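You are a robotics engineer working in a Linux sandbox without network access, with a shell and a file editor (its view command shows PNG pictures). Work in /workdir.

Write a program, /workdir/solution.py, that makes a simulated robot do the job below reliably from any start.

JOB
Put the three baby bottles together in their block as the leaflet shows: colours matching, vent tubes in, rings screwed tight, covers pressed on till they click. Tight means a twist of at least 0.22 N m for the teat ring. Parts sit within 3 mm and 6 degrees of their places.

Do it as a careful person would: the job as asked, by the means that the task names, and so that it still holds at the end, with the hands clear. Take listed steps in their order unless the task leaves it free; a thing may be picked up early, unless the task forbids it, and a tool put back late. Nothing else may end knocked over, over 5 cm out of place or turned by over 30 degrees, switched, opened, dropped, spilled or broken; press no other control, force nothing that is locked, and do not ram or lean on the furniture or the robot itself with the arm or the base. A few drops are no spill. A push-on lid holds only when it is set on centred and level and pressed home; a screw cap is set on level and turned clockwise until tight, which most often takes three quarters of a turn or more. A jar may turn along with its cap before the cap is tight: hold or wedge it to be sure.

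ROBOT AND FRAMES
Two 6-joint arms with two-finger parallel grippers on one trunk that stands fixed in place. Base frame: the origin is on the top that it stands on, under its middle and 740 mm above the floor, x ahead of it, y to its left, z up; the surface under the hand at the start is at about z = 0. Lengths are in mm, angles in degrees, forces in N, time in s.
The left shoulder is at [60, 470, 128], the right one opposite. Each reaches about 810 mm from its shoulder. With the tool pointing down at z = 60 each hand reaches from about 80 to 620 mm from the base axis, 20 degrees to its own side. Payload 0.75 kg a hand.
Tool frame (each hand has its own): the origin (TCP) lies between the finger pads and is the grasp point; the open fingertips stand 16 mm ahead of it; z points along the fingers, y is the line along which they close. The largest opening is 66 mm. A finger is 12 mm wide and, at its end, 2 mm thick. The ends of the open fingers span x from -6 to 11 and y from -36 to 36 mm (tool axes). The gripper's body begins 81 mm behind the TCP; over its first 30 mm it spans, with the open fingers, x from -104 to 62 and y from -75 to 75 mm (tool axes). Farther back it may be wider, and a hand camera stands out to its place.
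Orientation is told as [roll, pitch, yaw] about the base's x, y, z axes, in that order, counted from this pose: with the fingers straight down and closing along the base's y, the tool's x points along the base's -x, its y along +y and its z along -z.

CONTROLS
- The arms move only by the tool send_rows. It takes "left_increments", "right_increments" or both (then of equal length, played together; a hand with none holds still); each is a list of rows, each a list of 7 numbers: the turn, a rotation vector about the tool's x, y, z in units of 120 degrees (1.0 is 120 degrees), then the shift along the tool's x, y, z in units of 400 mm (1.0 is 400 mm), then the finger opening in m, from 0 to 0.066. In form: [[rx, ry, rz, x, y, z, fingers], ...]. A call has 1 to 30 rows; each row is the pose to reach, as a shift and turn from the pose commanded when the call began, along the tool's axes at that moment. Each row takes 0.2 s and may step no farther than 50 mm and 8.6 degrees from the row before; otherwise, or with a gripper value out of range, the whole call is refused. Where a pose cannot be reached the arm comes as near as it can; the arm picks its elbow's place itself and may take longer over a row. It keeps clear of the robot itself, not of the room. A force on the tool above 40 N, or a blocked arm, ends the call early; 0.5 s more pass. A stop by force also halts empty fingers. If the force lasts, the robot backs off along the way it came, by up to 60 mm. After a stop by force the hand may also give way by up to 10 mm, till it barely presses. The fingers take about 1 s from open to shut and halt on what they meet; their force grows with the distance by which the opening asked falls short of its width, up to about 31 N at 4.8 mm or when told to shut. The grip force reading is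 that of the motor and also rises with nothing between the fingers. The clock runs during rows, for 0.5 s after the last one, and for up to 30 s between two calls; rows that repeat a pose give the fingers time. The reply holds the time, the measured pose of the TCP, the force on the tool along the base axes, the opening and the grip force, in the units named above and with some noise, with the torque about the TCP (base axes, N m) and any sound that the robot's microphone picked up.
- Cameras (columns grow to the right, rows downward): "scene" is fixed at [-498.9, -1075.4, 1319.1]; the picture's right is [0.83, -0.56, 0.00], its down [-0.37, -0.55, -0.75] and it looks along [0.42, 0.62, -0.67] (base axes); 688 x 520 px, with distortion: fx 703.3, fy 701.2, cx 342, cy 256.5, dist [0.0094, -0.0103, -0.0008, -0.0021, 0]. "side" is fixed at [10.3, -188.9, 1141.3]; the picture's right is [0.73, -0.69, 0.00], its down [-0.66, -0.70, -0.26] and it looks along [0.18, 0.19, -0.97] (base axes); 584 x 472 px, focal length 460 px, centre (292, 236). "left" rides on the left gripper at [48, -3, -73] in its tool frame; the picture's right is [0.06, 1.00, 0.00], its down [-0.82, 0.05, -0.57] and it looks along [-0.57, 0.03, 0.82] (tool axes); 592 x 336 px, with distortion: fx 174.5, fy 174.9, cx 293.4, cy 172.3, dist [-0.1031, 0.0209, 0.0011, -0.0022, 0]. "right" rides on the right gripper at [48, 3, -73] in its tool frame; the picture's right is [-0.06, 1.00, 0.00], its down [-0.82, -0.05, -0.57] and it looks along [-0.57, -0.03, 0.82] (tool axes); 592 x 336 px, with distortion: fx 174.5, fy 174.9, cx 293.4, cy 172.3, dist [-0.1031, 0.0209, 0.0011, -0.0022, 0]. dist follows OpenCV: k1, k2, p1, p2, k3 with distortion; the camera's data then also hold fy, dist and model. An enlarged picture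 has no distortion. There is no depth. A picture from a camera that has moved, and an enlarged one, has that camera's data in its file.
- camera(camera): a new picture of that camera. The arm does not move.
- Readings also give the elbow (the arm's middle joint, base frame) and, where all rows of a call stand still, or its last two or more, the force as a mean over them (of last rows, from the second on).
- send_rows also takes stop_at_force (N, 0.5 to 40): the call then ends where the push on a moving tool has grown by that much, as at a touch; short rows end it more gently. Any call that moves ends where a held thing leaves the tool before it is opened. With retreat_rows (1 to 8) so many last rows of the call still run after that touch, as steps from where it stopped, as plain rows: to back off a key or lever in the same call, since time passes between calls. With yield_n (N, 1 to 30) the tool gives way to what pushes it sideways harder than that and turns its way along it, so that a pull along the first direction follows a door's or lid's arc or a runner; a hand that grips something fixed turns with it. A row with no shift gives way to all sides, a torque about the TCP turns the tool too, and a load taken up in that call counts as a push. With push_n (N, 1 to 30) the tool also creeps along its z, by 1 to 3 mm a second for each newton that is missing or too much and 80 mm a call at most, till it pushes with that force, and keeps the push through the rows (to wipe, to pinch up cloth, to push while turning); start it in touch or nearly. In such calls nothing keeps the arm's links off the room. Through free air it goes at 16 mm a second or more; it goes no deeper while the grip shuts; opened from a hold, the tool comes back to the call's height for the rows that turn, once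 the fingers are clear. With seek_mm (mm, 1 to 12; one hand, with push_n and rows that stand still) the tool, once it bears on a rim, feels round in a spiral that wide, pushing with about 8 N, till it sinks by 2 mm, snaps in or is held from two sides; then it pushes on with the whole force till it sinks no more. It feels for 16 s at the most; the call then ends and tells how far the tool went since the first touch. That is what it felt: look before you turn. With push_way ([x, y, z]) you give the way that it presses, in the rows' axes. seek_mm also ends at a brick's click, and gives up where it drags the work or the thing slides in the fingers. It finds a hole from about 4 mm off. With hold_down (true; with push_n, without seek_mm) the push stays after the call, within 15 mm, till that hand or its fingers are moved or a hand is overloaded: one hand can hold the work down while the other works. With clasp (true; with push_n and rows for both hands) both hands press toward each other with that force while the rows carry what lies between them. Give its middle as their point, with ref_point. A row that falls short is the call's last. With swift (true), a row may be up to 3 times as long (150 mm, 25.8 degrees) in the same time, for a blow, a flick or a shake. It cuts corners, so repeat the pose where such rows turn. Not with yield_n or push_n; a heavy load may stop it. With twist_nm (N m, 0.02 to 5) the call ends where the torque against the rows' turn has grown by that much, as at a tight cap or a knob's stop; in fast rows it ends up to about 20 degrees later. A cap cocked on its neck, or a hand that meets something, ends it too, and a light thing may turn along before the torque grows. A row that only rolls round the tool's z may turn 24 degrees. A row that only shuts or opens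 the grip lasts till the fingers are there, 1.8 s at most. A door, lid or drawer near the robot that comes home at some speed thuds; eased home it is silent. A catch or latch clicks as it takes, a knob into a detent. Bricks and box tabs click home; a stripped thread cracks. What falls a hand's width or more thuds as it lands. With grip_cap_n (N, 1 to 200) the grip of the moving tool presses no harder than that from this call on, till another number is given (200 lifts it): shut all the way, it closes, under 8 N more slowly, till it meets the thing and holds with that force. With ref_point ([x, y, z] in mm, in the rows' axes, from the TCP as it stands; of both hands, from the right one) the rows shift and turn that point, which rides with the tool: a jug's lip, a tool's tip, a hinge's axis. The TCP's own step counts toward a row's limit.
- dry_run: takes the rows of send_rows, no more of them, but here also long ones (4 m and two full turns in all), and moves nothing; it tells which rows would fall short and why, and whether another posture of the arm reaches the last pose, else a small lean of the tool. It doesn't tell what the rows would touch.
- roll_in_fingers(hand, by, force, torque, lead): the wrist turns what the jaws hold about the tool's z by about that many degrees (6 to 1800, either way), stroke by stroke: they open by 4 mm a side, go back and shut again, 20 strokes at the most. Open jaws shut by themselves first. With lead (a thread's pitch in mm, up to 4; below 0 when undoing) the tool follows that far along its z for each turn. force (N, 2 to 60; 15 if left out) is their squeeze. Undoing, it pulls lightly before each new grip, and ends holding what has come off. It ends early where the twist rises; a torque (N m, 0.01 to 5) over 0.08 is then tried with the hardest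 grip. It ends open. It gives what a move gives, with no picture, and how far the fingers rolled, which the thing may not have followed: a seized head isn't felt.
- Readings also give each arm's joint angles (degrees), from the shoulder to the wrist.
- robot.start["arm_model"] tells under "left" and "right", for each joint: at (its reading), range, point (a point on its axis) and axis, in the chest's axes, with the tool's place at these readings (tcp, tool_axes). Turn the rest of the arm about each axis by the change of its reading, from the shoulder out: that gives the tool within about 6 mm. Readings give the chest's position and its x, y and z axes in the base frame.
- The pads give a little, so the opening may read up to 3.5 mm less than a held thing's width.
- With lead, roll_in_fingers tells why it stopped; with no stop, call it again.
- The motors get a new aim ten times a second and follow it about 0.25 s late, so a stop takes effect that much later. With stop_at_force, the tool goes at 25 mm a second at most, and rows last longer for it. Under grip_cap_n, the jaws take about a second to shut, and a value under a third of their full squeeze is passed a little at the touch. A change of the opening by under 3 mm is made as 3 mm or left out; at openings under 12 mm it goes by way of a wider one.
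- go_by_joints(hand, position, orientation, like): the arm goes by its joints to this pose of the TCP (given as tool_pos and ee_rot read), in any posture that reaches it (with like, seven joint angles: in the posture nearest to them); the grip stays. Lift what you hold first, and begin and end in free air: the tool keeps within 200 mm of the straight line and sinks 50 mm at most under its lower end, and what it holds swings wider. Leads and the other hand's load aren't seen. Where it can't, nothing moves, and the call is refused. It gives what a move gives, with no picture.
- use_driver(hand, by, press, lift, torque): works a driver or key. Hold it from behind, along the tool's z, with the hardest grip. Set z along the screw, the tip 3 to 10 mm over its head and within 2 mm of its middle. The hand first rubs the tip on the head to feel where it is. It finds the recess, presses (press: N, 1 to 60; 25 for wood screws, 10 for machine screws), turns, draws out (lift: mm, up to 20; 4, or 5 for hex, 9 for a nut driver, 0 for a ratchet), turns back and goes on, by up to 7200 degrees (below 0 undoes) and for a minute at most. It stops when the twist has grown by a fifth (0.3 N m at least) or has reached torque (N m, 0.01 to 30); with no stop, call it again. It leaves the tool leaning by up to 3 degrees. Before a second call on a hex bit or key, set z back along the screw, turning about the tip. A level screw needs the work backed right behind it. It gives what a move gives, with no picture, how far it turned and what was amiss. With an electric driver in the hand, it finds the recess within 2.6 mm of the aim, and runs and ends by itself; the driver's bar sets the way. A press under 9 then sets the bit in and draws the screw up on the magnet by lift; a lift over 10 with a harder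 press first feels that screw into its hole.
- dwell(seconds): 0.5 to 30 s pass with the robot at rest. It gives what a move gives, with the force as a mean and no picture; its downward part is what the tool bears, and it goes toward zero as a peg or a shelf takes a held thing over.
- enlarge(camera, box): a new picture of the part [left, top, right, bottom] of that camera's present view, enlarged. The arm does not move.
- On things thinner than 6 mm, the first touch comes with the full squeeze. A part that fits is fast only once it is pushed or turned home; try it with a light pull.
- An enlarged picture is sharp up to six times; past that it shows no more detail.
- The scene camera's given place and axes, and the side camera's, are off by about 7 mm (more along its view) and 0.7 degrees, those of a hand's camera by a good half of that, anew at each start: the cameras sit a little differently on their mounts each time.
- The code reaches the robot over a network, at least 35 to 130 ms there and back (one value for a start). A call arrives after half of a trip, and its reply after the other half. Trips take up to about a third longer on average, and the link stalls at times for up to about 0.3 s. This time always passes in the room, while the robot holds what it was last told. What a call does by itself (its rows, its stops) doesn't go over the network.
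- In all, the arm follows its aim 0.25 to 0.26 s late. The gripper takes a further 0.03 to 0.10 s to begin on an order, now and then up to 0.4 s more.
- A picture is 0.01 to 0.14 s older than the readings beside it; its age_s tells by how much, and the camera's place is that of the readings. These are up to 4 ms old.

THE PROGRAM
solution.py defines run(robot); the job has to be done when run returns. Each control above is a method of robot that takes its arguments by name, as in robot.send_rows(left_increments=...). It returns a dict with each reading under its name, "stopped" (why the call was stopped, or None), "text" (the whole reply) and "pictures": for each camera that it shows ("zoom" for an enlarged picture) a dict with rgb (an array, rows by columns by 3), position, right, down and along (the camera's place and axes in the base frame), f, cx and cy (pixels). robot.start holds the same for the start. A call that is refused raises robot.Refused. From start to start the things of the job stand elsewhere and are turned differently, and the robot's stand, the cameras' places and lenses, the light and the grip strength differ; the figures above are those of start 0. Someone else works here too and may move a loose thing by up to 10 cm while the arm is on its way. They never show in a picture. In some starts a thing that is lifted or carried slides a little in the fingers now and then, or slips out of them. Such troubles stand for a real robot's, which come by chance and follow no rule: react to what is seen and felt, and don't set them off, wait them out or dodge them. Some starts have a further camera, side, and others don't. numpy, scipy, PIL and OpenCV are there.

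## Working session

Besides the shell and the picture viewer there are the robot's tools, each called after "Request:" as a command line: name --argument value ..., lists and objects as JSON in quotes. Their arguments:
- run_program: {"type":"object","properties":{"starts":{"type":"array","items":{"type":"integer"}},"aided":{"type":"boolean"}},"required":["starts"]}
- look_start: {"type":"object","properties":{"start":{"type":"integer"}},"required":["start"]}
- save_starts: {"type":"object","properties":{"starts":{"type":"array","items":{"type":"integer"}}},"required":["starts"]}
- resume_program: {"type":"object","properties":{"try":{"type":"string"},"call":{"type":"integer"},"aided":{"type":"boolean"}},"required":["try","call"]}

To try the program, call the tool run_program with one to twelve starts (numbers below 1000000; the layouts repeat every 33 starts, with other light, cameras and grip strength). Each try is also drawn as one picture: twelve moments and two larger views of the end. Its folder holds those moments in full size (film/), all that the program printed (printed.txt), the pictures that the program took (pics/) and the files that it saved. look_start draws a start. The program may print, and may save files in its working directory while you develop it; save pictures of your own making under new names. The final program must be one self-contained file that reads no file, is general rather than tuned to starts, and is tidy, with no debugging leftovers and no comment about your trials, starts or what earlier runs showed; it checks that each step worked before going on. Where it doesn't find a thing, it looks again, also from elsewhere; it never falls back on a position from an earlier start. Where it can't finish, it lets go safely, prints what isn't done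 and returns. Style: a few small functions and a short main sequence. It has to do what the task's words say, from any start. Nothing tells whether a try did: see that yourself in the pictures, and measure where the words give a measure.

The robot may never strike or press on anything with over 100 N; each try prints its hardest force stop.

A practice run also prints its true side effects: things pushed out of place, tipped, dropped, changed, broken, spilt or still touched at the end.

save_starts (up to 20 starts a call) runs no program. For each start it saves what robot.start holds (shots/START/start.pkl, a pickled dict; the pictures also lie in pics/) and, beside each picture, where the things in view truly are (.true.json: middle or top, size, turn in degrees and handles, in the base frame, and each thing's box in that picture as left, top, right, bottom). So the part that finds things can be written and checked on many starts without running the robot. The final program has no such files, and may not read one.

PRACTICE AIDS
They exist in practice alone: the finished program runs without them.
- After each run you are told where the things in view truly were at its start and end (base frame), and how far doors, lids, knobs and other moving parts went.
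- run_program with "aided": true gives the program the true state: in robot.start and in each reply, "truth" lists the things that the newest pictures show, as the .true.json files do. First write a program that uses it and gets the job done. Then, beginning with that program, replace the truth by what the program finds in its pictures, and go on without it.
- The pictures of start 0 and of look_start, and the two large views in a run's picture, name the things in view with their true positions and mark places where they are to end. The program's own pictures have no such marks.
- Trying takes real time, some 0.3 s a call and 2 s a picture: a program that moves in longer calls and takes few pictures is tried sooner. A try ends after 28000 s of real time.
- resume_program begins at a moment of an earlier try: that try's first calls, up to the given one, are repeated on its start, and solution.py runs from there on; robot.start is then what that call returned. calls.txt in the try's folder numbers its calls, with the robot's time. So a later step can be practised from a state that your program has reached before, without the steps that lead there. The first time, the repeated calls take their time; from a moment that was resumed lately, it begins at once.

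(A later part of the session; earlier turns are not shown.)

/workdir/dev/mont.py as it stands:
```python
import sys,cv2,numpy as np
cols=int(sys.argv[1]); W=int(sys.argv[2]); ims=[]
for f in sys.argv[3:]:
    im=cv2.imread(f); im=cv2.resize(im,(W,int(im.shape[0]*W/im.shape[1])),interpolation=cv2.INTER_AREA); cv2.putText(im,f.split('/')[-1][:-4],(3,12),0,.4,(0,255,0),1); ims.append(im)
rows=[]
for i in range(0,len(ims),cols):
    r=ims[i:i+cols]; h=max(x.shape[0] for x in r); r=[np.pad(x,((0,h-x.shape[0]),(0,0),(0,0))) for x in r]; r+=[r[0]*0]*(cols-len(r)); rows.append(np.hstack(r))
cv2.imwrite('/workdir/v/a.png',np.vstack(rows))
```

Request:
run_program --starts '[993,995,996,1000,1002,1004]'

```text
start 993: the program ran to its end; ended at 1352 s after 652 calls; force stops 0; side effects: none; picture: runs/062_start993/film.png
truly, at the start (base frame, mm): bottle block middle [202.0, -163.0, 15.0], turned -97.0 degrees; vented bottle middle [321.0, 510.0, 56.0], turned -74.0 degrees; vent tube middle [352.0, 201.0, 43.0], turned -22.0 degrees; vented bottle middle [70.0, 290.0, 56.0], turned -122.0 degrees; vent tube middle [300.0, 33.0, 43.0], turned 14.0 degrees; vented bottle middle [209.0, 267.0, 56.0], turned 76.0 degrees; vent tube middle [221.0, 100.0, 12.0], turned 179.0 degrees; teat ring middle [274.0, -363.0, 27.0], turned -15.0 degrees; teat cover middle [359.0, -362.0, 25.0], turned 88.0 degrees; teat ring middle [395.0, -264.0, 27.0], turned -13.0 degrees; teat cover middle [400.0, -64.0, 25.0], turned 92.0 degrees; teat ring middle [419.0, 25.0, 27.0], turned -26.0 degrees; teat cover middle [381.0, -166.0, 25.0], turned 77.0 degrees; bottle leaflet middle [606.0, 80.0, 133.0], turned -93.0 degrees; tube stand middle [405.0, 330.0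, 42.0], turned -90.0 degrees
truly, at the end (base frame, mm): bottle block middle [202.0, -163.0, 15.0], turned -97.0 degrees; vented bottle middle [213.0, -68.0, 64.0], turned 0.0 degrees; vent tube middle [213.0, -68.0, 92.0], turned 116.0 degrees; vented bottle middle [202.0, -162.0, 64.0], turned 59.0 degrees; vent tube middle [201.0, -163.0, 92.0], turned -164.0 degrees; vented bottle middle [192.0, -258.0, 64.0], turned -66.0 degrees; vent tube middle [192.0, -258.0, 92.0], turned 111.0 degrees; teat ring middle [213.0, -68.0, 135.0], turned -3.0 degrees; teat cover middle [213.0, -68.0, 145.0], turned 141.0 degrees; teat ring middle [202.0, -162.0, 135.0], turned 7.0 degrees; teat cover middle [192.0, -258.0, 145.0], turned 92.0 degrees; teat ring middle [192.0, -258.0, 135.0], turned 65.0 degrees; teat cover middle [202.0, -162.0, 145.0], turned 94.0 degrees; tube stand middle [405.0, 330.0, 42.0], turned -90.0 degrees

start 995: the program ran to its end; ended at 1395 s after 651 calls; force stops 0; side effects: none; picture: runs/062_start995/film.png
truly, at the start (base frame, mm): bottle block middle [274.0, 90.0, 15.0], turned -89.0 degrees; vented bottle middle [208.0, 534.0, 56.0], turned 67.0 degrees; vent tube middle [503.0, 416.0, 43.0], turned -47.0 degrees; vented bottle middle [213.0, 317.0, 56.0], turned -76.0 degrees; vent tube middle [396.0, 192.0, 43.0], turned 27.0 degrees; vented bottle middle [299.0, 438.0, 56.0], turned -120.0 degrees; vent tube middle [155.0, 136.0, 12.0], turned -2.0 degrees; teat ring middle [79.0, -150.0, 27.0], turned -146.0 degrees; teat cover middle [398.0, 17.0, 25.0], turned 170.0 degrees; teat ring middle [240.0, -197.0, 27.0], turned -80.0 degrees; teat cover middle [383.0, -261.0, 25.0], turned -74.0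 degrees; teat ring middle [124.0, 168.0, 27.0], turned 135.0 degrees; teat cover middle [390.0, -77.0, 25.0], turned -133.0 degrees; tube stand middle [405.0, 430.0, 42.0], turned -90.0 degrees; bottle leaflet middle [600.0, 68.0, 133.0], turned -82.0 degrees
truly, at the end (base frame, mm): bottle block middle [273.0, 91.0, 15.0], turned -90.0 degrees; vented bottle middle [273.0, 186.0, 64.0], turned 73.0 degrees; vent tube middle [274.0, -3.0, 92.0], turned 120.0 degrees; vented bottle middle [272.0, 90.0, 64.0], turned 8.0 degrees; vent tube middle [272.0, 91.0, 92.0], turned 111.0 degrees; vented bottle middle [274.0, -3.0, 64.0], turned 62.0 degrees; vent tube middle [274.0, 187.0, 92.0], turned 96.0 degrees; teat ring middle [273.0, 186.0, 135.0], turned 147.0 degrees; teat cover middle [273.0, 186.0, 145.0], turned 173.0 degrees; teat ring middle [272.0, 90.0, 135.0], turned 159.0 degrees; teat cover middle [274.0, -3.0, 145.0], turned -33.0 degrees; teat ring middle [274.0, -3.0, 135.0], turned -167.0 degrees; teat cover middle [272.0, 90.0, 145.0], turned -137.0 degrees; tube stand middle [405.0, 430.0, 42.0], turned -90.0 degrees

start 996: the program ran to its end; ended at 1362 s after 665 calls; force stops 0; side effects: none; picture: runs/062_start996/film.png
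truly, at the start (base frame, mm): bottle block middle [119.0, -30.0, 15.0], turned 90.0 degrees; vented bottle middle [184.0, 315.0, 56.0], turned -118.0 degrees; vent tube middle [202.0, 208.0, 43.0], turned -68.0 degrees; vented bottle middle [52.0, 169.0, 56.0], turned 11.0 degrees; vent tube middle [317.0, 62.0, 43.0], turned 153.0 degrees; vented bottle middle [-31.0, 297.0, 56.0], turned -95.0 degrees; vent tube middle [306.0, 381.0, 12.0], turned 117.0 degrees; teat ring middle [261.0, -148.0, 27.0], turned -179.0 degrees; teat cover middle [187.0, -283.0, 25.0], turned 166.0 degrees; teat ring middle [317.0, -292.0, 27.0], turned -95.0 degrees; teat cover middle [327.0, -465.0, 25.0], turned 99.0 degrees; teat ring middle [291.0, -578.0, 27.0], turned 114.0 degrees; teat cover middle [202.0, -530.0, 25.0], turned 111.0 degrees; bottle leaflet middle [488.0, 25.0, 133.0], turned -86.0 degrees; tube stand middle [305.0, 230.0, 42.0], turned -90.0 degrees
truly, at the end (base frame, mm): bottle block middle [120.0, -29.0, 15.0], turned 90.0 degrees; vented bottle middle [121.0, -125.0, 64.0], turned 95.0 degrees; vent tube middle [120.0, -28.0, 92.0], turned 80.0 degrees; vented bottle middle [120.0, -28.0, 64.0], turned -173.0 degrees; vent tube middle [119.0, 65.0, 92.0], turned 179.0 degrees; vented bottle middle [120.0, 65.0, 64.0], turned 7.0 degrees; vent tube middle [121.0, -125.0, 92.0], turned 22.0 degrees; teat ring middle [121.0, -125.0, 135.0], turned -99.0 degrees; teat cover middle [120.0, 65.0, 145.0], turned -161.0 degrees; teat ring middle [120.0, -28.0, 135.0], turned -69.0 degrees; teat cover middle [120.0, -28.0, 145.0], turned -180.0 degrees; teat ring middle [120.0, 65.0, 135.0], turned 122.0 degrees; teat cover middle [121.0, -125.0, 145.0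], turned -145.0 degrees; tube stand middle [305.0, 230.0, 42.0], turned -90.0 degrees; spare teats box middle [625.0, 420.0, 75.0], turned -83.0 degrees

start 1000: the program ran to its end; ended at 1386 s after 639 calls; force stops 0; side effects: none; picture: runs/062_start1000/film.png
truly, at the start (base frame, mm): bottle block middle [309.0, 14.0, 15.0], turned -93.0 degrees; vented bottle middle [346.0, 481.0, 56.0], turned -12.0 degrees; vent tube middle [187.0, 141.0, 43.0], turned 61.0 degrees; vented bottle middle [191.0, 65.0, 56.0], turned -21.0 degrees; vent tube middle [245.0, 233.0, 43.0], turned 78.0 degrees; vented bottle middle [90.0, 264.0, 56.0], turned 116.0 degrees; vent tube middle [424.0, 182.0, 12.0], turned 158.0 degrees; teat ring middle [328.0, -436.0, 27.0], turned 50.0 degrees; teat cover middle [386.0, -211.0, 25.0], turned -157.0 degrees; teat ring middle [109.0, -262.0, 27.0], turned 160.0 degrees; teat cover middle [456.0, -351.0, 25.0], turned 179.0 degrees; teat ring middle [420.0, -25.0, 27.0], turned 79.0 degrees; teat cover middle [305.0, -345.0, 25.0], turned -159.0 degrees; bottle leaflet middle [582.0, -44.0, 133.0], turned -95.0 degrees; tube stand middle [405.0, 330.0, 42.0], turned -90.0 degrees
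truly, at the end (base frame, mm): bottle block middle [310.0, 14.0, 15.0], turned -93.0 degrees; vented bottle middle [314.0, 109.0, 64.0], turned 113.0 degrees; vent tube middle [310.0, 14.0, 92.0], turned 113.0 degrees; vented bottle middle [310.0, 14.0, 64.0], turned 30.0 degrees; vent tube middle [314.0, 109.0, 92.0], turned -99.0 degrees; vented bottle middle [305.0, -80.0, 64.0], turned 162.0 degrees; vent tube middle [304.0, -80.0, 92.0], turned 156.0 degrees; teat ring middle [314.0, 109.0, 135.0], turned -2.0 degrees; teat cover middle [314.0, 109.0, 145.0], turned -172.0 degrees; teat ring middle [310.0, 14.0, 135.0], turned -9.0 degrees; teat cover middle [310.0, 14.0, 145.0], turned -132.0 degrees; teat ring middle [305.0, -80.0, 135.0], turned -89.0 degrees; teat cover middle [305.0, -80.0, 145.0], turned -125.0 degrees; tube stand middle [405.0, 330.0, 42.0], turned -90.0 degrees

start 1002: the program ran to its end; ended at 1247 s after 567 calls; force stops 0; side effects: none; picture: runs/062_start1002/film.png
truly, at the start (base frame, mm): bottle block middle [182.0, 38.0, 15.0], turned 99.0 degrees; vented bottle middle [327.0, 172.0, 56.0], turned 116.0 degrees; vent tube middle [353.0, 68.0, 43.0], turned -31.0 degrees; vented bottle middle [295.0, 288.0, 56.0], turned 174.0 degrees; vent tube middle [485.0, 273.0, 43.0], turned -117.0 degrees; vented bottle middle [151.0, 303.0, 56.0], turned -99.0 degrees; vent tube middle [444.0, 461.0, 43.0], turned -74.0 degrees; teat ring middle [191.0, -315.0, 27.0], turned -118.0 degrees; teat cover middle [399.0, -231.0, 25.0], turned -68.0 degrees; teat ring middle [218.0, -504.0, 27.0], turned 116.0 degrees; teat cover middle [390.0, -121.0, 25.0], turned 128.0 degrees; teat ring middle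 [334.0, -22.0, 27.0], turned -35.0 degrees; teat cover middle [182.0, -174.0, 25.0], turned -73.0 degrees; tube stand middle [391.0, 334.0, 42.0], turned -87.0 degrees; bottle leaflet middle [610.0, -54.0, 133.0], turned -80.0 degrees
truly, at the end (base frame, mm): bottle block middle [181.0, 38.0, 15.0], turned 99.0 degrees; vented bottle middle [197.0, -55.0, 64.0], turned -98.0 degrees; vent tube middle [166.0, 131.0, 92.0], turned 125.0 degrees; vented bottle middle [181.0, 38.0, 64.0], turned -69.0 degrees; vent tube middle [197.0, -54.0, 92.0], turned -13.0 degrees; vented bottle middle [166.0, 131.0, 64.0], turned 82.0 degrees; vent tube middle [181.0, 37.0, 92.0], turned 7.0 degrees; teat ring middle [197.0, -55.0, 135.0], turned -105.0 degrees; teat cover middle [181.0, 38.0, 145.0], turned -29.0 degrees; teat ring middle [181.0, 38.0, 135.0], turned 175.0 degrees; teat cover middle [166.0, 131.0, 145.0], turned 121.0 degrees; teat ring middle [166.0, 131.0, 135.0], turned -47.0 degrees; teat cover middle [197.0, -55.0, 145.0], turned -55.0 degrees; tube stand middle [391.0, 334.0, 42.0], turned -87.0 degrees

start 1004: the program ran to its end; ended at 1245 s after 577 calls; force stops 0; side effects: none; picture: runs/062_start1004/film.png
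truly, at the start (base frame, mm): bottle block middle [199.0, 137.0, 15.0], turned -14.0 degrees; vented bottle middle [258.0, 354.0, 56.0], turned -62.0 degrees; vent tube middle [190.0, 504.0, 43.0], turned -15.0 degrees; vented bottle middle [124.0, 278.0, 56.0], turned -88.0 degrees; vent tube middle [367.0, 358.0, 43.0], turned -66.0 degrees; vented bottle middle [298.0, 521.0, 56.0], turned 140.0 degrees; vent tube middle [393.0, 129.0, 12.0], turned 27.0 degrees; teat ring middle [262.0, -316.0, 27.0], turned -7.0 degrees; teat cover middle [223.0, -161.0, 25.0], turned 11.0 degrees; teat ring middle [267.0, -66.0, 27.0], turned -24.0 degrees; teat cover middle [446.0, -387.0, 25.0], turned 163.0 degrees; teat ring middle [397.0, -101.0, 27.0], turned -147.0 degrees; teat cover middle [437.0, -300.0, 25.0], turned -115.0 degrees; bottle leaflet middle [561.0, 55.0, 133.0], turned -89.0 degrees; tube stand middle [422.0, 424.0, 42.0], turned -92.0 degrees
truly, at the end (base frame, mm): bottle block middle [199.0, 137.0, 15.0], turned -14.0 degrees; vented bottle middle [107.0, 159.0, 64.0], turned 37.0 degrees; vent tube middle [199.0, 137.0, 92.0], turned 43.0 degrees; vented bottle middle [199.0, 137.0, 64.0], turned 58.0 degrees; vent tube middle [291.0, 116.0, 92.0], turned 98.0 degrees; vented bottle middle [291.0, 115.0, 64.0], turned -84.0 degrees; vent tube middle [106.0, 159.0, 92.0], turned 21.0 degrees; teat ring middle [107.0, 159.0, 135.0], turned 101.0 degrees; teat cover middle [107.0, 159.0, 145.0], turned 5.0 degrees; teat ring middle [199.0, 137.0, 135.0], turned -71.0 degrees; teat cover middle [291.0, 115.0, 145.0], turned -54.0 degrees; teat ring middle [291.0, 115.0, 135.0], turned -137.0 degrees; teat cover middle [199.0, 137.0, 145.0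], turned -21.0 degrees; tube stand middle [422.0, 424.0, 42.0], turned -92.0 degrees
```

```bash
cd /workdir; cmp solution.py keep/v6.py && echo same; for r in runs/062_*; do echo $r "printed: [$(cat $r/printed.txt | head -3)]"; done; python3 dev/endview.py $(ls runs | grep ^062_); cat dev/endview.py; head -c 1500 runs/062_start993/calls.txt; cat dev/t72.py
```

```text
same
runs/062_start1000 printed: []
runs/062_start1002 printed: []
runs/062_start1004 printed: []
runs/062_start993 printed: []
runs/062_start995 printed: []
runs/062_start996 printed: []
"""crops of the block at the first and last moment of tries"""
import sys,glob,cv2,numpy as np
rows=[]
for run in sys.argv[1:]:
    f=sorted(glob.glob('/workdir/runs/%s/film/*.png'%run)); a,b=cv2.imread(f[0]),cv2.imread(f[-1])
    h=cv2.cvtColor(b,cv2.COLOR_BGR2HSV); m=((h[...,0]>5)&(h[...,0]<17)&(h[...,1]>130)&(h[...,2]>90)).astype(np.uint8)
    d=(np.abs(a.astype(int)-b).sum(2)>60).astype(np.float32); m=cv2.morphologyEx(m,cv2.MORPH_CLOSE,np.ones((9,9)))
    n,lab,st,c=cv2.connectedComponentsWithStats(m); k=1+np.argmax([min((d*(lab==i)).sum(),st[i,4]*(st[i,4]<9000)) for i in range(1,n)]); x,y=c[k].astype(int)
    crop=lambda im:cv2.resize(cv2.getRectSubPix(im,(170,150),(int(x),int(y)-15)),None,fx=2,fy=2,interpolation=cv2.INTER_CUBIC)
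    r=np.hstack([crop(a),crop(b)]); cv2.putText(r,run,(4,18),0,.6,(0,255,255),2); rows.append(r)
rows+=[0*rows[0]]*(len(rows)%2)
cv2.imwrite('/workdir/v/a.png',np.vstack([np.hstack(rows[i:i+2]) for i in range(0,len(rows),2)]))
1 4.8 s send_rows
2 10.4 s send_rows
3 10.4 s camera
4 13.4 s enlarge
5 14.5 s enlarge
6 19.9 s send_rows
7 20.0 s camera
8 21.3 s enlarge
9 21.9 s enlarge
10 26.2 s send_rows
11 26.5 s camera
12 26.9 s enlarge
13 27.3 s enlarge
14 31.8 s send_rows
15 31.8 s camera
16 32.2 s enlarge
17 32.5 s enlarge
18 39.5 s send_rows
19 39.5 s camera
20 39.9 s enlarge
21 40.2 s enlarge
22 45.9 s send_rows
23 51.2 s send_rows
24 51.3 s camera
25 52.0 s enlarge
26 52.3 s enlarge
27 56.8 s send_rows
28 56.9 s camera
29 57.2 s enlarge
30 57.4 s enlarge
31 61.6 s send_rows
32 61.6 s camera
33 61.9 s enlarge
34 62.0 s enlarge
35 66.4 s send_rows
36 66.5 s camera
37 66.7 s enlarge
38 66.8 s enlarge
39 70.8 s send_rows
40 75.8 s send_rows
41 75.8 s camera
42 76.1 s enlarge
43 76.3 s enlarge
44 81.6 s send_rows
45 81.6 s camera
46 82.0 s enlarge
47 82.2 s enlarge
48 88.3 s send_rows
49 94.9 s send_rows
50 96.3 s send_rows
51 96.3 s camera
52 96.7 s enlarge
53 97.0 s enlarge
54 104.0 s send_rows
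55 105.4 s send_rows
56 109.2 s send_rows
57 109.2 s camera
58 112.1 s send_rows
59 112.2 s camera
60 115.0 s send_rows
61 116.2 s send_rows
62 119.2 s send_rows
63 119.2 s camera
64 126.0 s send_rows
65 127.7 s send_rows
66 127.8 s camera
67 130.9 s send_rows
68 131.0 s camera
69 134.2 s send_rows
70 137.0 s send_rows
71 137.0 s camera
72 141.4 s send_rows
73 145.4 s send_rows
74 145.5 s camera
75 149.4 s send_rows
76 154.0 s send_rows
77 154.1 s camera
78 155.6 s send_rows
79 158.6 s send_rows
80 158.7 s cimport pickle,sys,re,numpy as np
for run in sys.argv[1:]:
    s,rec,ev=pickle.load(open('/workdir/runs/%s/rec.pkl'%run,'rb')); out=[]; last=0
    def near(r,p,nm): return min([u for u in r.get('truth') or [] if u['name']==nm],key=lambda u:np.hypot(*(np.array(u['centre'])-p)[:2]),default=dict(yaw=np.nan,tilt=0))
    yaws=lambda r,p:np.array([near(r,p,'teat ring')['yaw'],near(r,p,'vented bottle')['yaw']])
    for i,(nm,k,r) in enumerate(rec):
        if 'twist_nm' in k:
            side='left' if 'left_increments' in k else 'right'; p=np.array(r[side+'_tool_pos']); b=rec[i-1][2]
            d=(yaws(r,p)-yaws(b,p)+180)%360-180
            out.append('%s%.2f %s Tz%.2f>%.2f Fz%.0f +%.0f/%.0f t%d'%('\n  #%d '%(i+1) if i-last>25 else '',k['twist_nm'],'STOP' if 'torque' in (r['stopped'] or '') else 'force' if r['stopped'] else 'free',b[side+'_torque'][2],r[side+'_torque'][2],b[side+'_wrist_force'][2],d[1]-d[0],-d[1],near(r,p,'vented bottle')['tilt'])); last=i
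    print(run,' | '.join(out))
```

View /workdir/v/a.png

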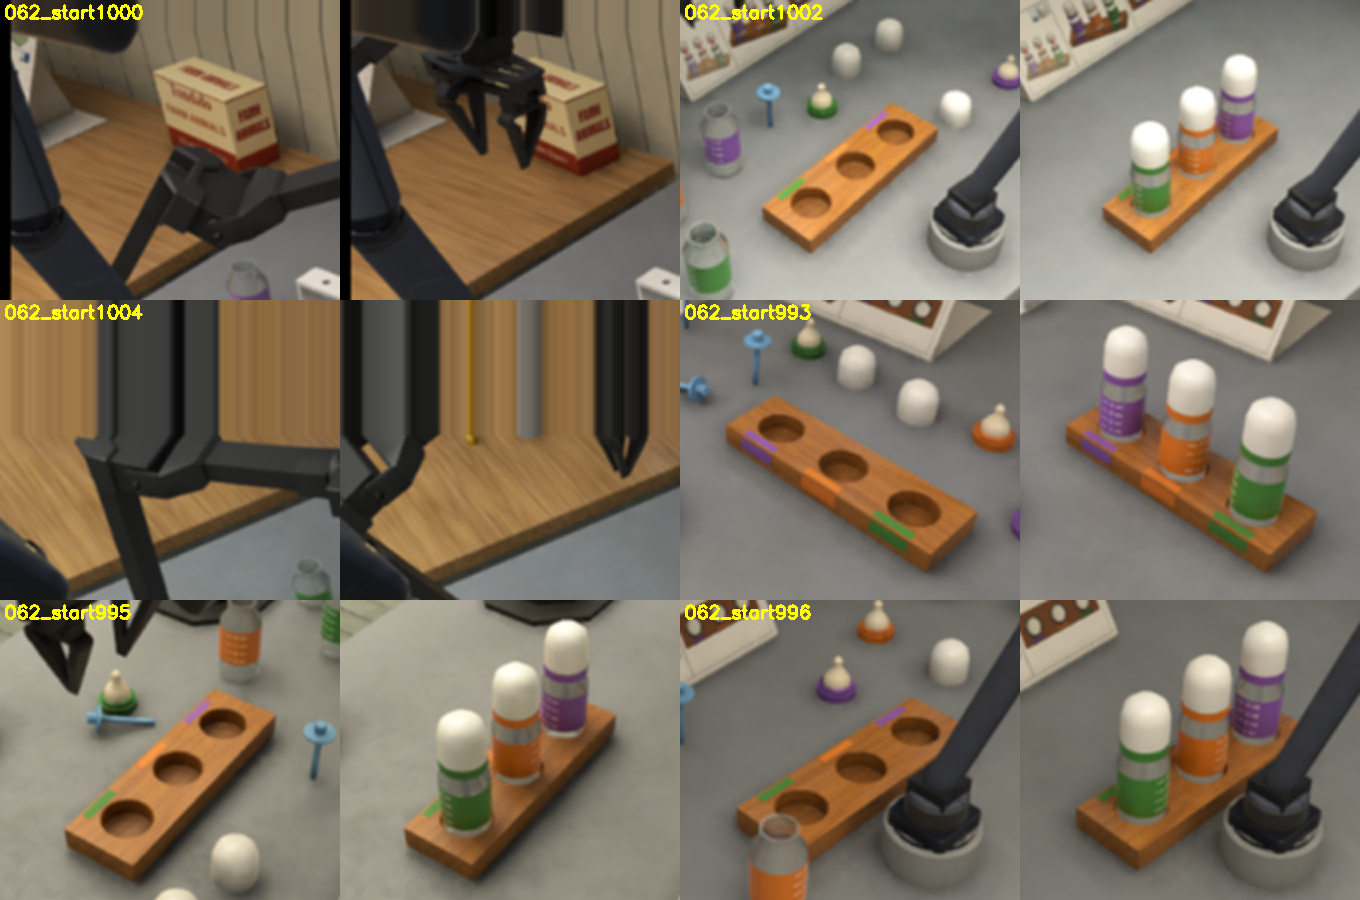

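```bash
cd /workdir; a=$(ls runs/062_start1000/film/*.png); b=$(ls runs/062_start1004/film/*.png); python3 dev/mont.py 2 760 $(echo "$a" | head -1) $(echo "$a" | tail -1) $(echo "$b" | head -1) $(echo "$b" | tail -1)
```

```text
(no output)
```

View /workdir/v/a.png

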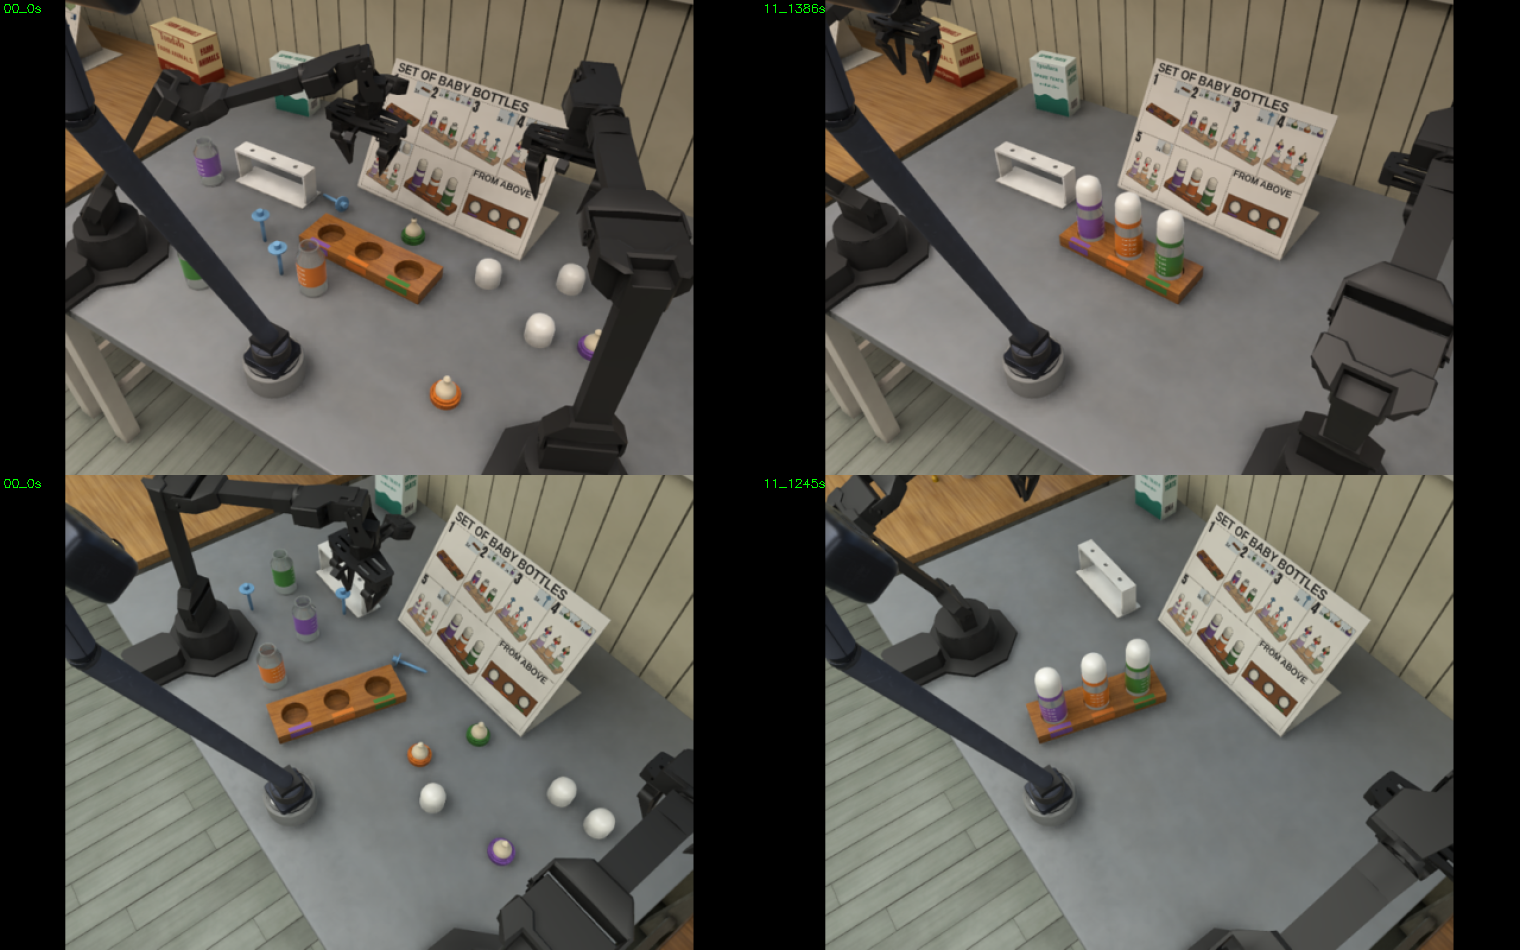

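Request:
run_program --starts '[1005,1007,1009,1012,1015,1019]'

```text
start 1005: the program ran to its end; ended at 1405 s after 643 calls; force stops 0; side effects: none; picture: runs/063_start1005/film.png
truly, at the start (base frame, mm): bottle block middle [233.0, 91.0, 15.0], turned 91.0 degrees; vented bottle middle [192.0, 324.0, 56.0], turned 158.0 degrees; vent tube middle [305.0, 489.0, 43.0], turned 22.0 degrees; vented bottle middle [191.0, 600.0, 56.0], turned -140.0 degrees; vent tube middle [340.0, 601.0, 43.0], turned -133.0 degrees; vented bottle middle [406.0, 78.0, 56.0], turned 59.0 degrees; vent tube middle [247.0, 416.0, 12.0], turned -165.0 degrees; teat ring middle [133.0, -144.0, 27.0], turned 122.0 degrees; teat cover middle [385.0, -14.0, 25.0], turned 115.0 degrees; teat ring middle [357.0, -162.0, 27.0], turned 111.0 degrees; teat cover middle [376.0, -331.0, 25.0], turned 179.0 degrees; teat ring middle [329.0, -252.0, 27.0], turned 18.0 degrees; teat cover middle [111.0, -300.0, 25.0], turned 21.0 degrees; tube stand middle [405.0, 430.0, 42.0], turned -90.0 degrees; milk filters box middle [725.0, -740.0, 80.0], turned -83.0 degrees
truly, at the end (base frame, mm): bottle block middle [232.0, 92.0, 15.0], turned 90.0 degrees; vented bottle middle [231.0, -3.0, 64.0], turned 6.0 degrees; vent tube middle [233.0, 91.0, 92.0], turned 170.0 degrees; vented bottle middle [233.0, 92.0, 64.0], turned -30.0 degrees; vent tube middle [233.0, 188.0, 92.0], turned 173.0 degrees; vented bottle middle [233.0, 188.0, 64.0], turned 82.0 degrees; vent tube middle [231.0, -3.0, 92.0], turned -56.0 degrees; teat ring middle [231.0, -3.0, 135.0], turned 144.0 degrees; teat cover middle [233.0, 188.0, 145.0], turned 112.0 degrees; teat ring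 middle [233.0, 92.0, 135.0], turned 148.0 degrees; teat cover middle [233.0, 92.0, 145.0], turned -162.0 degrees; teat ring middle [233.0, 188.0, 135.0], turned 17.0 degrees; teat cover middle [231.0, -3.0, 145.0], turned 18.0 degrees; tube stand middle [405.0, 430.0, 42.0], turned -90.0 degrees

start 1007: the program ran to its end; ended at 1324 s after 624 calls; force stops 0; side effects: none; picture: runs/063_start1007/film.png
truly, at the start (base frame, mm): bottle block middle [270.0, 20.0, 15.0], turned -90.0 degrees; vented bottle middle [120.0, 156.0, 56.0], turned 49.0 degrees; vent tube middle [385.0, 493.0, 43.0], turned 165.0 degrees; vented bottle middle [60.0, 254.0, 56.0], turned 111.0 degrees; vent tube middle [272.0, 414.0, 43.0], turned -27.0 degrees; vented bottle middle [382.0, 93.0, 56.0], turned 98.0 degrees; vent tube middle [248.0, 298.0, 43.0], turned -54.0 degrees; teat ring middle [321.0, -196.0, 27.0], turned 44.0 degrees; teat cover middle [393.0, -47.0, 25.0], turned 71.0 degrees; teat ring middle [343.0, -341.0, 27.0], turned 146.0 degrees; teat cover middle [547.0, -272.0, 25.0], turned -58.0 degrees; teat ring middle [109.0, 3.0, 27.0], turned -68.0 degrees; teat cover middle [87.0, -280.0, 25.0], turned 178.0 degrees; tube stand middle [334.0, 324.0, 42.0], turned -88.0 degrees; bottle leaflet middle [566.0, 78.0, 133.0], turned -88.0 degrees
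truly, at the end (base frame, mm): bottle block middle [270.0, 20.0, 15.0], turned -90.0 degrees; vented bottle middle [269.0, 115.0, 64.0], turned -133.0 degrees; vent tube middle [269.0, 115.0, 92.0], turned -100.0 degrees; vented bottle middle [270.0, 21.0, 64.0], turned -6.0 degrees; vent tube middle [271.0, -74.0, 92.0], turned -52.0 degrees; vented bottle middle [270.0, -74.0, 64.0], turned 110.0 degrees; vent tube middle [269.0, 22.0, 92.0], turned 152.0 degrees; teat ring middle [269.0, 115.0, 135.0], turned -62.0 degrees; teat cover middle [269.0, 115.0, 145.0], turned 78.0 degrees; teat ring middle [270.0, 21.0, 135.0], turned -140.0 degrees; teat cover middle [270.0, -74.0, 145.0], turned -78.0 degrees; teat ring middle [270.0, -74.0, 135.0], turned 114.0 degrees; teat cover middle [270.0, 21.0, 145.0], turned 165.0 degrees; tube stand middle [334.0, 324.0, 42.0], turned -88.0 degrees

start 1009: the program ran to its end; ended at 1414 s after 655 calls; force stops 0; side effects: none; picture: runs/063_start1009/film.png
truly, at the start (base frame, mm): bottle block middle [255.0, -54.0, 15.0], turned -114.0 degrees; vented bottle middle [90.0, 323.0, 56.0], turned -27.0 degrees; vent tube middle [253.0, 341.0, 43.0], turned 13.0 degrees; vented bottle middle [95.0, 104.0, 56.0], turned 115.0 degrees; vent tube middle [419.0, 124.0, 43.0], turned -165.0 degrees; vented bottle middle [219.0, 177.0, 56.0], turned 62.0 degrees; vent tube middle [386.0, 261.0, 12.0], turned -49.0 degrees; teat ring middle [324.0, -319.0, 27.0], turned -128.0 degrees; teat cover middle [423.0, -346.0, 25.0], turned -155.0 degrees; teat ring middle [274.0, -404.0, 27.0], turned -167.0 degrees; teat cover middle [429.0, -189.0, 25.0], turned 14.0 degrees; teat ring middle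 [413.0, 1.0, 27.0], turned -41.0 degrees; teat cover middle [80.0, -284.0, 25.0], turned 38.0 degrees; bottle leaflet middle [583.0, 73.0, 133.0], turned -87.0 degrees; tube stand middle [365.0, 399.0, 42.0], turned -109.0 degrees
truly, at the end (base frame, mm): bottle block middle [254.0, -55.0, 15.0], turned -115.0 degrees; vented bottle middle [293.0, 32.0, 64.0], turned 167.0 degrees; vent tube middle [253.0, -56.0, 92.0], turned 139.0 degrees; vented bottle middle [254.0, -56.0, 64.0], turned -81.0 degrees; vent tube middle [294.0, 32.0, 92.0], turned -3.0 degrees; vented bottle middle [214.0, -141.0, 64.0], turned 154.0 degrees; vent tube middle [215.0, -140.0, 92.0], turned -86.0 degrees; teat ring middle [293.0, 32.0, 135.0], turned -117.0 degrees; teat cover middle [293.0, 32.0, 145.0], turned -109.0 degrees; teat ring middle [254.0, -56.0, 135.0], turned -144.0 degrees; teat cover middle [214.0, -141.0, 145.0], turned 41.0 degrees; teat ring middle [214.0, -141.0, 135.0], turned -130.0 degrees; teat cover middle [254.0, -56.0, 145.0], turned 21.0 degrees; tube stand middle [365.0, 399.0, 42.0], turned -109.0 degrees

start 1012: the program ran to its end; ended at 1318 s after 621 calls; force stops 0; side effects: none; picture: runs/063_start1012/film.png
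truly, at the start (base frame, mm): bottle block middle [195.0, -74.0, 15.0], turned 80.0 degrees; vented bottle middle [310.0, 184.0, 56.0], turned 140.0 degrees; vent tube middle [485.0, 347.0, 43.0], turned 33.0 degrees; vented bottle middle [92.0, 303.0, 56.0], turned -122.0 degrees; vent tube middle [204.0, 235.0, 43.0], turned -99.0 degrees; vented bottle middle [330.0, -42.0, 56.0], turned 37.0 degrees; vent tube middle [482.0, 296.0, 12.0], turned 20.0 degrees; teat ring middle [360.0, -294.0, 27.0], turned -165.0 degrees; teat cover middle [435.0, -189.0, 25.0], turned 89.0 degrees; teat ring middle [368.0, -459.0, 27.0], turned -45.0 degrees; teat cover middle [295.0, -549.0, 25.0], turned 93.0 degrees; teat ring middle [243.0, -389.0, 27.0], turned -155.0 degrees; teat cover middle [480.0, -375.0, 25.0], turned 0.0 degrees; tube stand middle [405.0, 230.0, 42.0], turned -90.0 degrees; bottle leaflet middle [613.0, -76.0, 133.0], turned -95.0 degrees
truly, at the end (base frame, mm): bottle block middle [196.0, -74.0, 15.0], turned 80.0 degrees; vented bottle middle [180.0, -167.0, 64.0], turned -53.0 degrees; vent tube middle [194.0, -75.0, 92.0], turned 96.0 degrees; vented bottle middle [195.0, -74.0, 64.0], turned 0.0 degrees; vent tube middle [212.0, 19.0, 92.0], turned 110.0 degrees; vented bottle middle [212.0, 19.0, 64.0], turned -124.0 degrees; vent tube middle [181.0, -167.0, 92.0], turned -17.0 degrees; teat ring middle [180.0, -167.0, 135.0], turned -141.0 degrees; teat cover middle [212.0, 19.0, 145.0], turned 130.0 degrees; teat ring middle [195.0, -74.0, 135.0], turned -47.0 degrees; teat cover middle [195.0, -74.0, 145.0], turned -176.0 degrees; teat ring middle [212.0, 19.0, 135.0], turned -105.0 degrees; teat cover middle [180.0, -167.0, 145.0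], turned 57.0 degrees; tube stand middle [405.0, 230.0, 42.0], turned -90.0 degrees

start 1015: the program ran to its end; ended at 1345 s after 627 calls; force stops 0; side effects: none; picture: runs/063_start1015/film.png
truly, at the start (base frame, mm): bottle block middle [277.0, 44.0, 15.0], turned -94.0 degrees; vented bottle middle [273.0, 460.0, 56.0], turned -41.0 degrees; vent tube middle [208.0, 320.0, 43.0], turned 87.0 degrees; vented bottle middle [400.0, 8.0, 56.0], turned 5.0 degrees; vent tube middle [477.0, 270.0, 43.0], turned -176.0 degrees; vented bottle middle [302.0, 335.0, 56.0], turned -94.0 degrees; vent tube middle [400.0, 456.0, 43.0], turned -9.0 degrees; teat ring middle [272.0, -167.0, 27.0], turned 35.0 degrees; teat cover middle [174.0, -385.0, 25.0], turned -65.0 degrees; teat ring middle [57.0, -195.0, 27.0], turned -73.0 degrees; teat cover middle [254.0, -461.0, 25.0], turned 96.0 degrees; teat ring middle [269.0, -364.0, 27.0], turned -157.0 degrees; teat cover middle [366.0, -173.0, 25.0], turned 98.0 degrees; tube stand middle [405.0, 330.0, 42.0], turned -90.0 degrees; bottle leaflet middle [570.0, -13.0, 133.0], turned -92.0 degrees
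truly, at the end (base frame, mm): bottle block middle [277.0, 45.0, 15.0], turned -95.0 degrees; vented bottle middle [284.0, 139.0, 64.0], turned 70.0 degrees; vent tube middle [278.0, 45.0, 92.0], turned -175.0 degrees; vented bottle middle [278.0, 45.0, 64.0], turned 118.0 degrees; vent tube middle [270.0, -50.0, 92.0], turned 21.0 degrees; vented bottle middle [269.0, -50.0, 64.0], turned 90.0 degrees; vent tube middle [284.0, 139.0, 92.0], turned 135.0 degrees; teat ring middle [284.0, 139.0, 135.0], turned 63.0 degrees; teat cover middle [269.0, -50.0, 145.0], turned -37.0 degrees; teat ring middle [278.0, 45.0, 135.0], turned -161.0 degrees; teat cover middle [278.0, 45.0, 145.0], turned 170.0 degrees; teat ring middle [269.0, -50.0, 135.0], turned -79.0 degrees; teat cover middle [284.0, 139.0, 145.0], turned -177.0 degrees; tube stand middle [405.0, 330.0, 42.0], turned -90.0 degrees

start 1019: the program ran to its end; ended at 1363 s after 621 calls; force stops 0; side effects: none; picture: runs/063_start1019/film.png
truly, at the start (base frame, mm): bottle block middle [178.0, -68.0, 15.0], turned -84.0 degrees; vented bottle middle [131.0, 296.0, 56.0], turned -119.0 degrees; vent tube middle [358.0, 141.0, 43.0], turned 27.0 degrees; vented bottle middle [301.0, 31.0, 56.0], turned -12.0 degrees; vent tube middle [208.0, 266.0, 43.0], turned 23.0 degrees; vented bottle middle [300.0, 334.0, 56.0], turned 174.0 degrees; vent tube middle [362.0, -67.0, 12.0], turned -82.0 degrees; teat ring middle [128.0, -270.0, 27.0], turned -37.0 degrees; teat cover middle [342.0, -263.0, 25.0], turned 173.0 degrees; teat ring middle [204.0, -433.0, 27.0], turned -70.0 degrees; teat cover middle [537.0, -415.0, 25.0], turned 52.0 degrees; teat ring middle [271.0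, -307.0, 27.0], turned 85.0 degrees; teat cover middle [387.0, -486.0, 25.0], turned 147.0 degrees; tube stand middle [405.0, 280.0, 42.0], turned -90.0 degrees; spare teats box middle [725.0, 470.0, 75.0], turned -83.0 degrees
truly, at the end (base frame, mm): bottle block middle [177.0, -68.0, 15.0], turned -85.0 degrees; vented bottle middle [169.0, 26.0, 64.0], turned 51.0 degrees; vent tube middle [179.0, -68.0, 92.0], turned 167.0 degrees; vented bottle middle [178.0, -68.0, 64.0], turned 143.0 degrees; vent tube middle [168.0, 26.0, 92.0], turned 175.0 degrees; vented bottle middle [185.0, -163.0, 64.0], turned 107.0 degrees; vent tube middle [185.0, -163.0, 92.0], turned -175.0 degrees; teat ring middle [169.0, 26.0, 135.0], turned -58.0 degrees; teat cover middle [185.0, -163.0, 145.0], turned -158.0 degrees; teat ring middle [178.0, -68.0, 135.0], turned -18.0 degrees; teat cover middle [169.0, 26.0, 145.0], turned 90.0 degrees; teat ring middle [185.0, -163.0, 135.0], turned -96.0 degrees; teat cover middle [178.0, -68.0, 145.0], turned -139.0 degrees; tube stand middle [405.0, 280.0, 42.0], turned -90.0 degrees
```

```bash
cd /workdir; cmp solution.py keep/v6.py && echo same; for r in runs/063_*; do echo $r "printed: [$(head -3 $r/printed.txt)]"; done; python3 dev/mont.py 3 600 $(for r in runs/063_*; do ls $r/film/*.png | tail -1; done); ls runs/063_start1005; for r in runs/062_* runs/063_*; do echo $r enlarges at: $(awk '$4=="enlarge"{if($1-p>12)printf "%s%d",(p?"-"p" ":""),$1; p=$1} END{print "-"p}' $r/calls.txt); done; cat dev/pmap.py; cat runs/063_start1005/pics/$(ls runs/063_start1005/pics | grep json | sed -n 80p) | head -c 700
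```

```text
same
runs/063_start1005 printed: []
runs/063_start1007 printed: []
runs/063_start1009 printed: []
runs/063_start1012 printed: []
runs/063_start1015 printed: []
runs/063_start1019 printed: []
calls.txt
film
film.png
pics
printed.txt
solution.py
runs/062_start1000 enlarges at: -53
runs/062_start1002 enlarges at: -43
runs/062_start1004 enlarges at: -51
runs/062_start993 enlarges at: -53
runs/062_start995 enlarges at: -55
runs/062_start996 enlarges at: -82
runs/063_start1005 enlarges at: -55
runs/063_start1007 enlarges at: -76
runs/063_start1009 enlarges at: -53
runs/063_start1012 enlarges at: -53 307-313
runs/063_start1015 enlarges at: -57
runs/063_start1019 enlarges at: -53
import glob,os,sys,subprocess
run='/workdir/runs/'+sys.argv[1]
calls=[l.split() for l in open(run+'/calls.txt')]
ns=[int(c[0]) for c in calls if c[3] in('camera','enlarge')]
files=sorted((f for f in glob.glob(run+'/pics/*.png') if not os.path.basename(f).startswith('000_')),key=lambda f:int(os.path.basename(f).split('_')[0]))
m=dict(zip(ns,files)); a,b=int(sys.argv[2]),int(sys.argv[3]); step=int(sys.argv[4]) if len(sys.argv)>4 else 1
print(' '.join('%s:%s:%s'%(c[0],c[1],os.path.basename(m[int(c[0])])[:-4] if int(c[0]) in m else 's') for c in calls if a<=int(c[0])<=b))
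sel=[f for n,f in m.items() if a<=n<=b and 'zoom' not in f][::step][:20]
subprocess.run(['python3','/workdir/dev/mont.py','4','480']+sel)
{"position": [321.4, 584.2, 196.2], "right": [-0.5032, 0.8639, 0.0188], "down": [0.7905, 0.4515, 0.4139], "along": [0.349, 0.2232, -0.9101], "f": 174.5, "cx": 293.4, "cy": 172.3, "fy": 174.9, "dist": [-0.1031, 0.0209, 0.0011, -0.0022, 0], "model": "radial", "age_s": 0.021}
```

View /workdir/v/a.png

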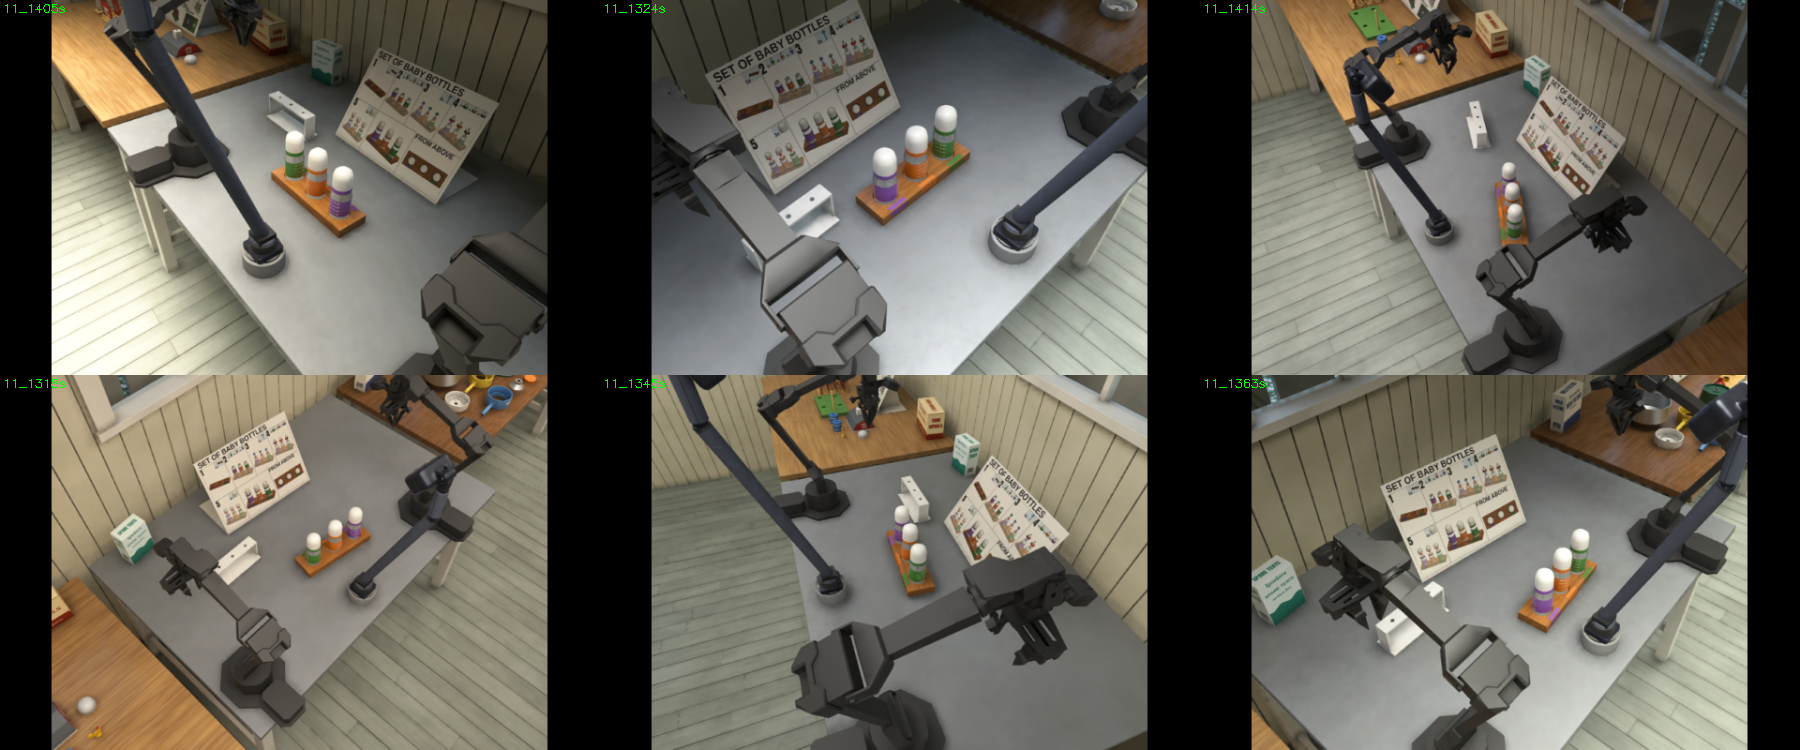

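```bash
cd /workdir; python3 dev/pmap.py 063_start1012 290 325 | cut -c1-900; for r in 062_start996 063_start1007; do echo $r; awk '$1<=95{printf "%s", substr($4,1,1)} END{print ""}' runs/$r/calls.txt; done
```

```text
290:616.2:s 291:617.1:s 292:620.0:s 293:620.0:337_right 294:622.8:s 295:625.4:s 296:626.4:s 297:629.4:s 298:629.5:343_right 299:636.6:s 300:640.4:s 301:640.5:346_right 302:641.8:s 303:642.6:s 304:645.6:s 305:650.7:s 306:650.7:351_right 307:651.2:352_zoom 308:651.3:353_zoom 309:658.0:s 310:658.8:s 311:658.9:356_right 312:659.1:357_zoom 313:659.2:358_zoom 314:664.8:s 315:664.9:361_right 316:667.9:s 317:667.9:363_right 318:670.9:s 319:672.6:s 320:675.5:s 321:675.6:367_right 322:682.4:s 323:682.5:369_right 324:685.6:s 325:685.7:371_right
062_start996
ssceesceesceesceesceessceesceesceesceesceessceessceesceesssceesceesceesceesceesceescscssscscscs
063_start1007
ssceesceesceesceesceessceesceesceesceesceessceesceesceesceesceesceessceesceesscscssscscscsscsss
```

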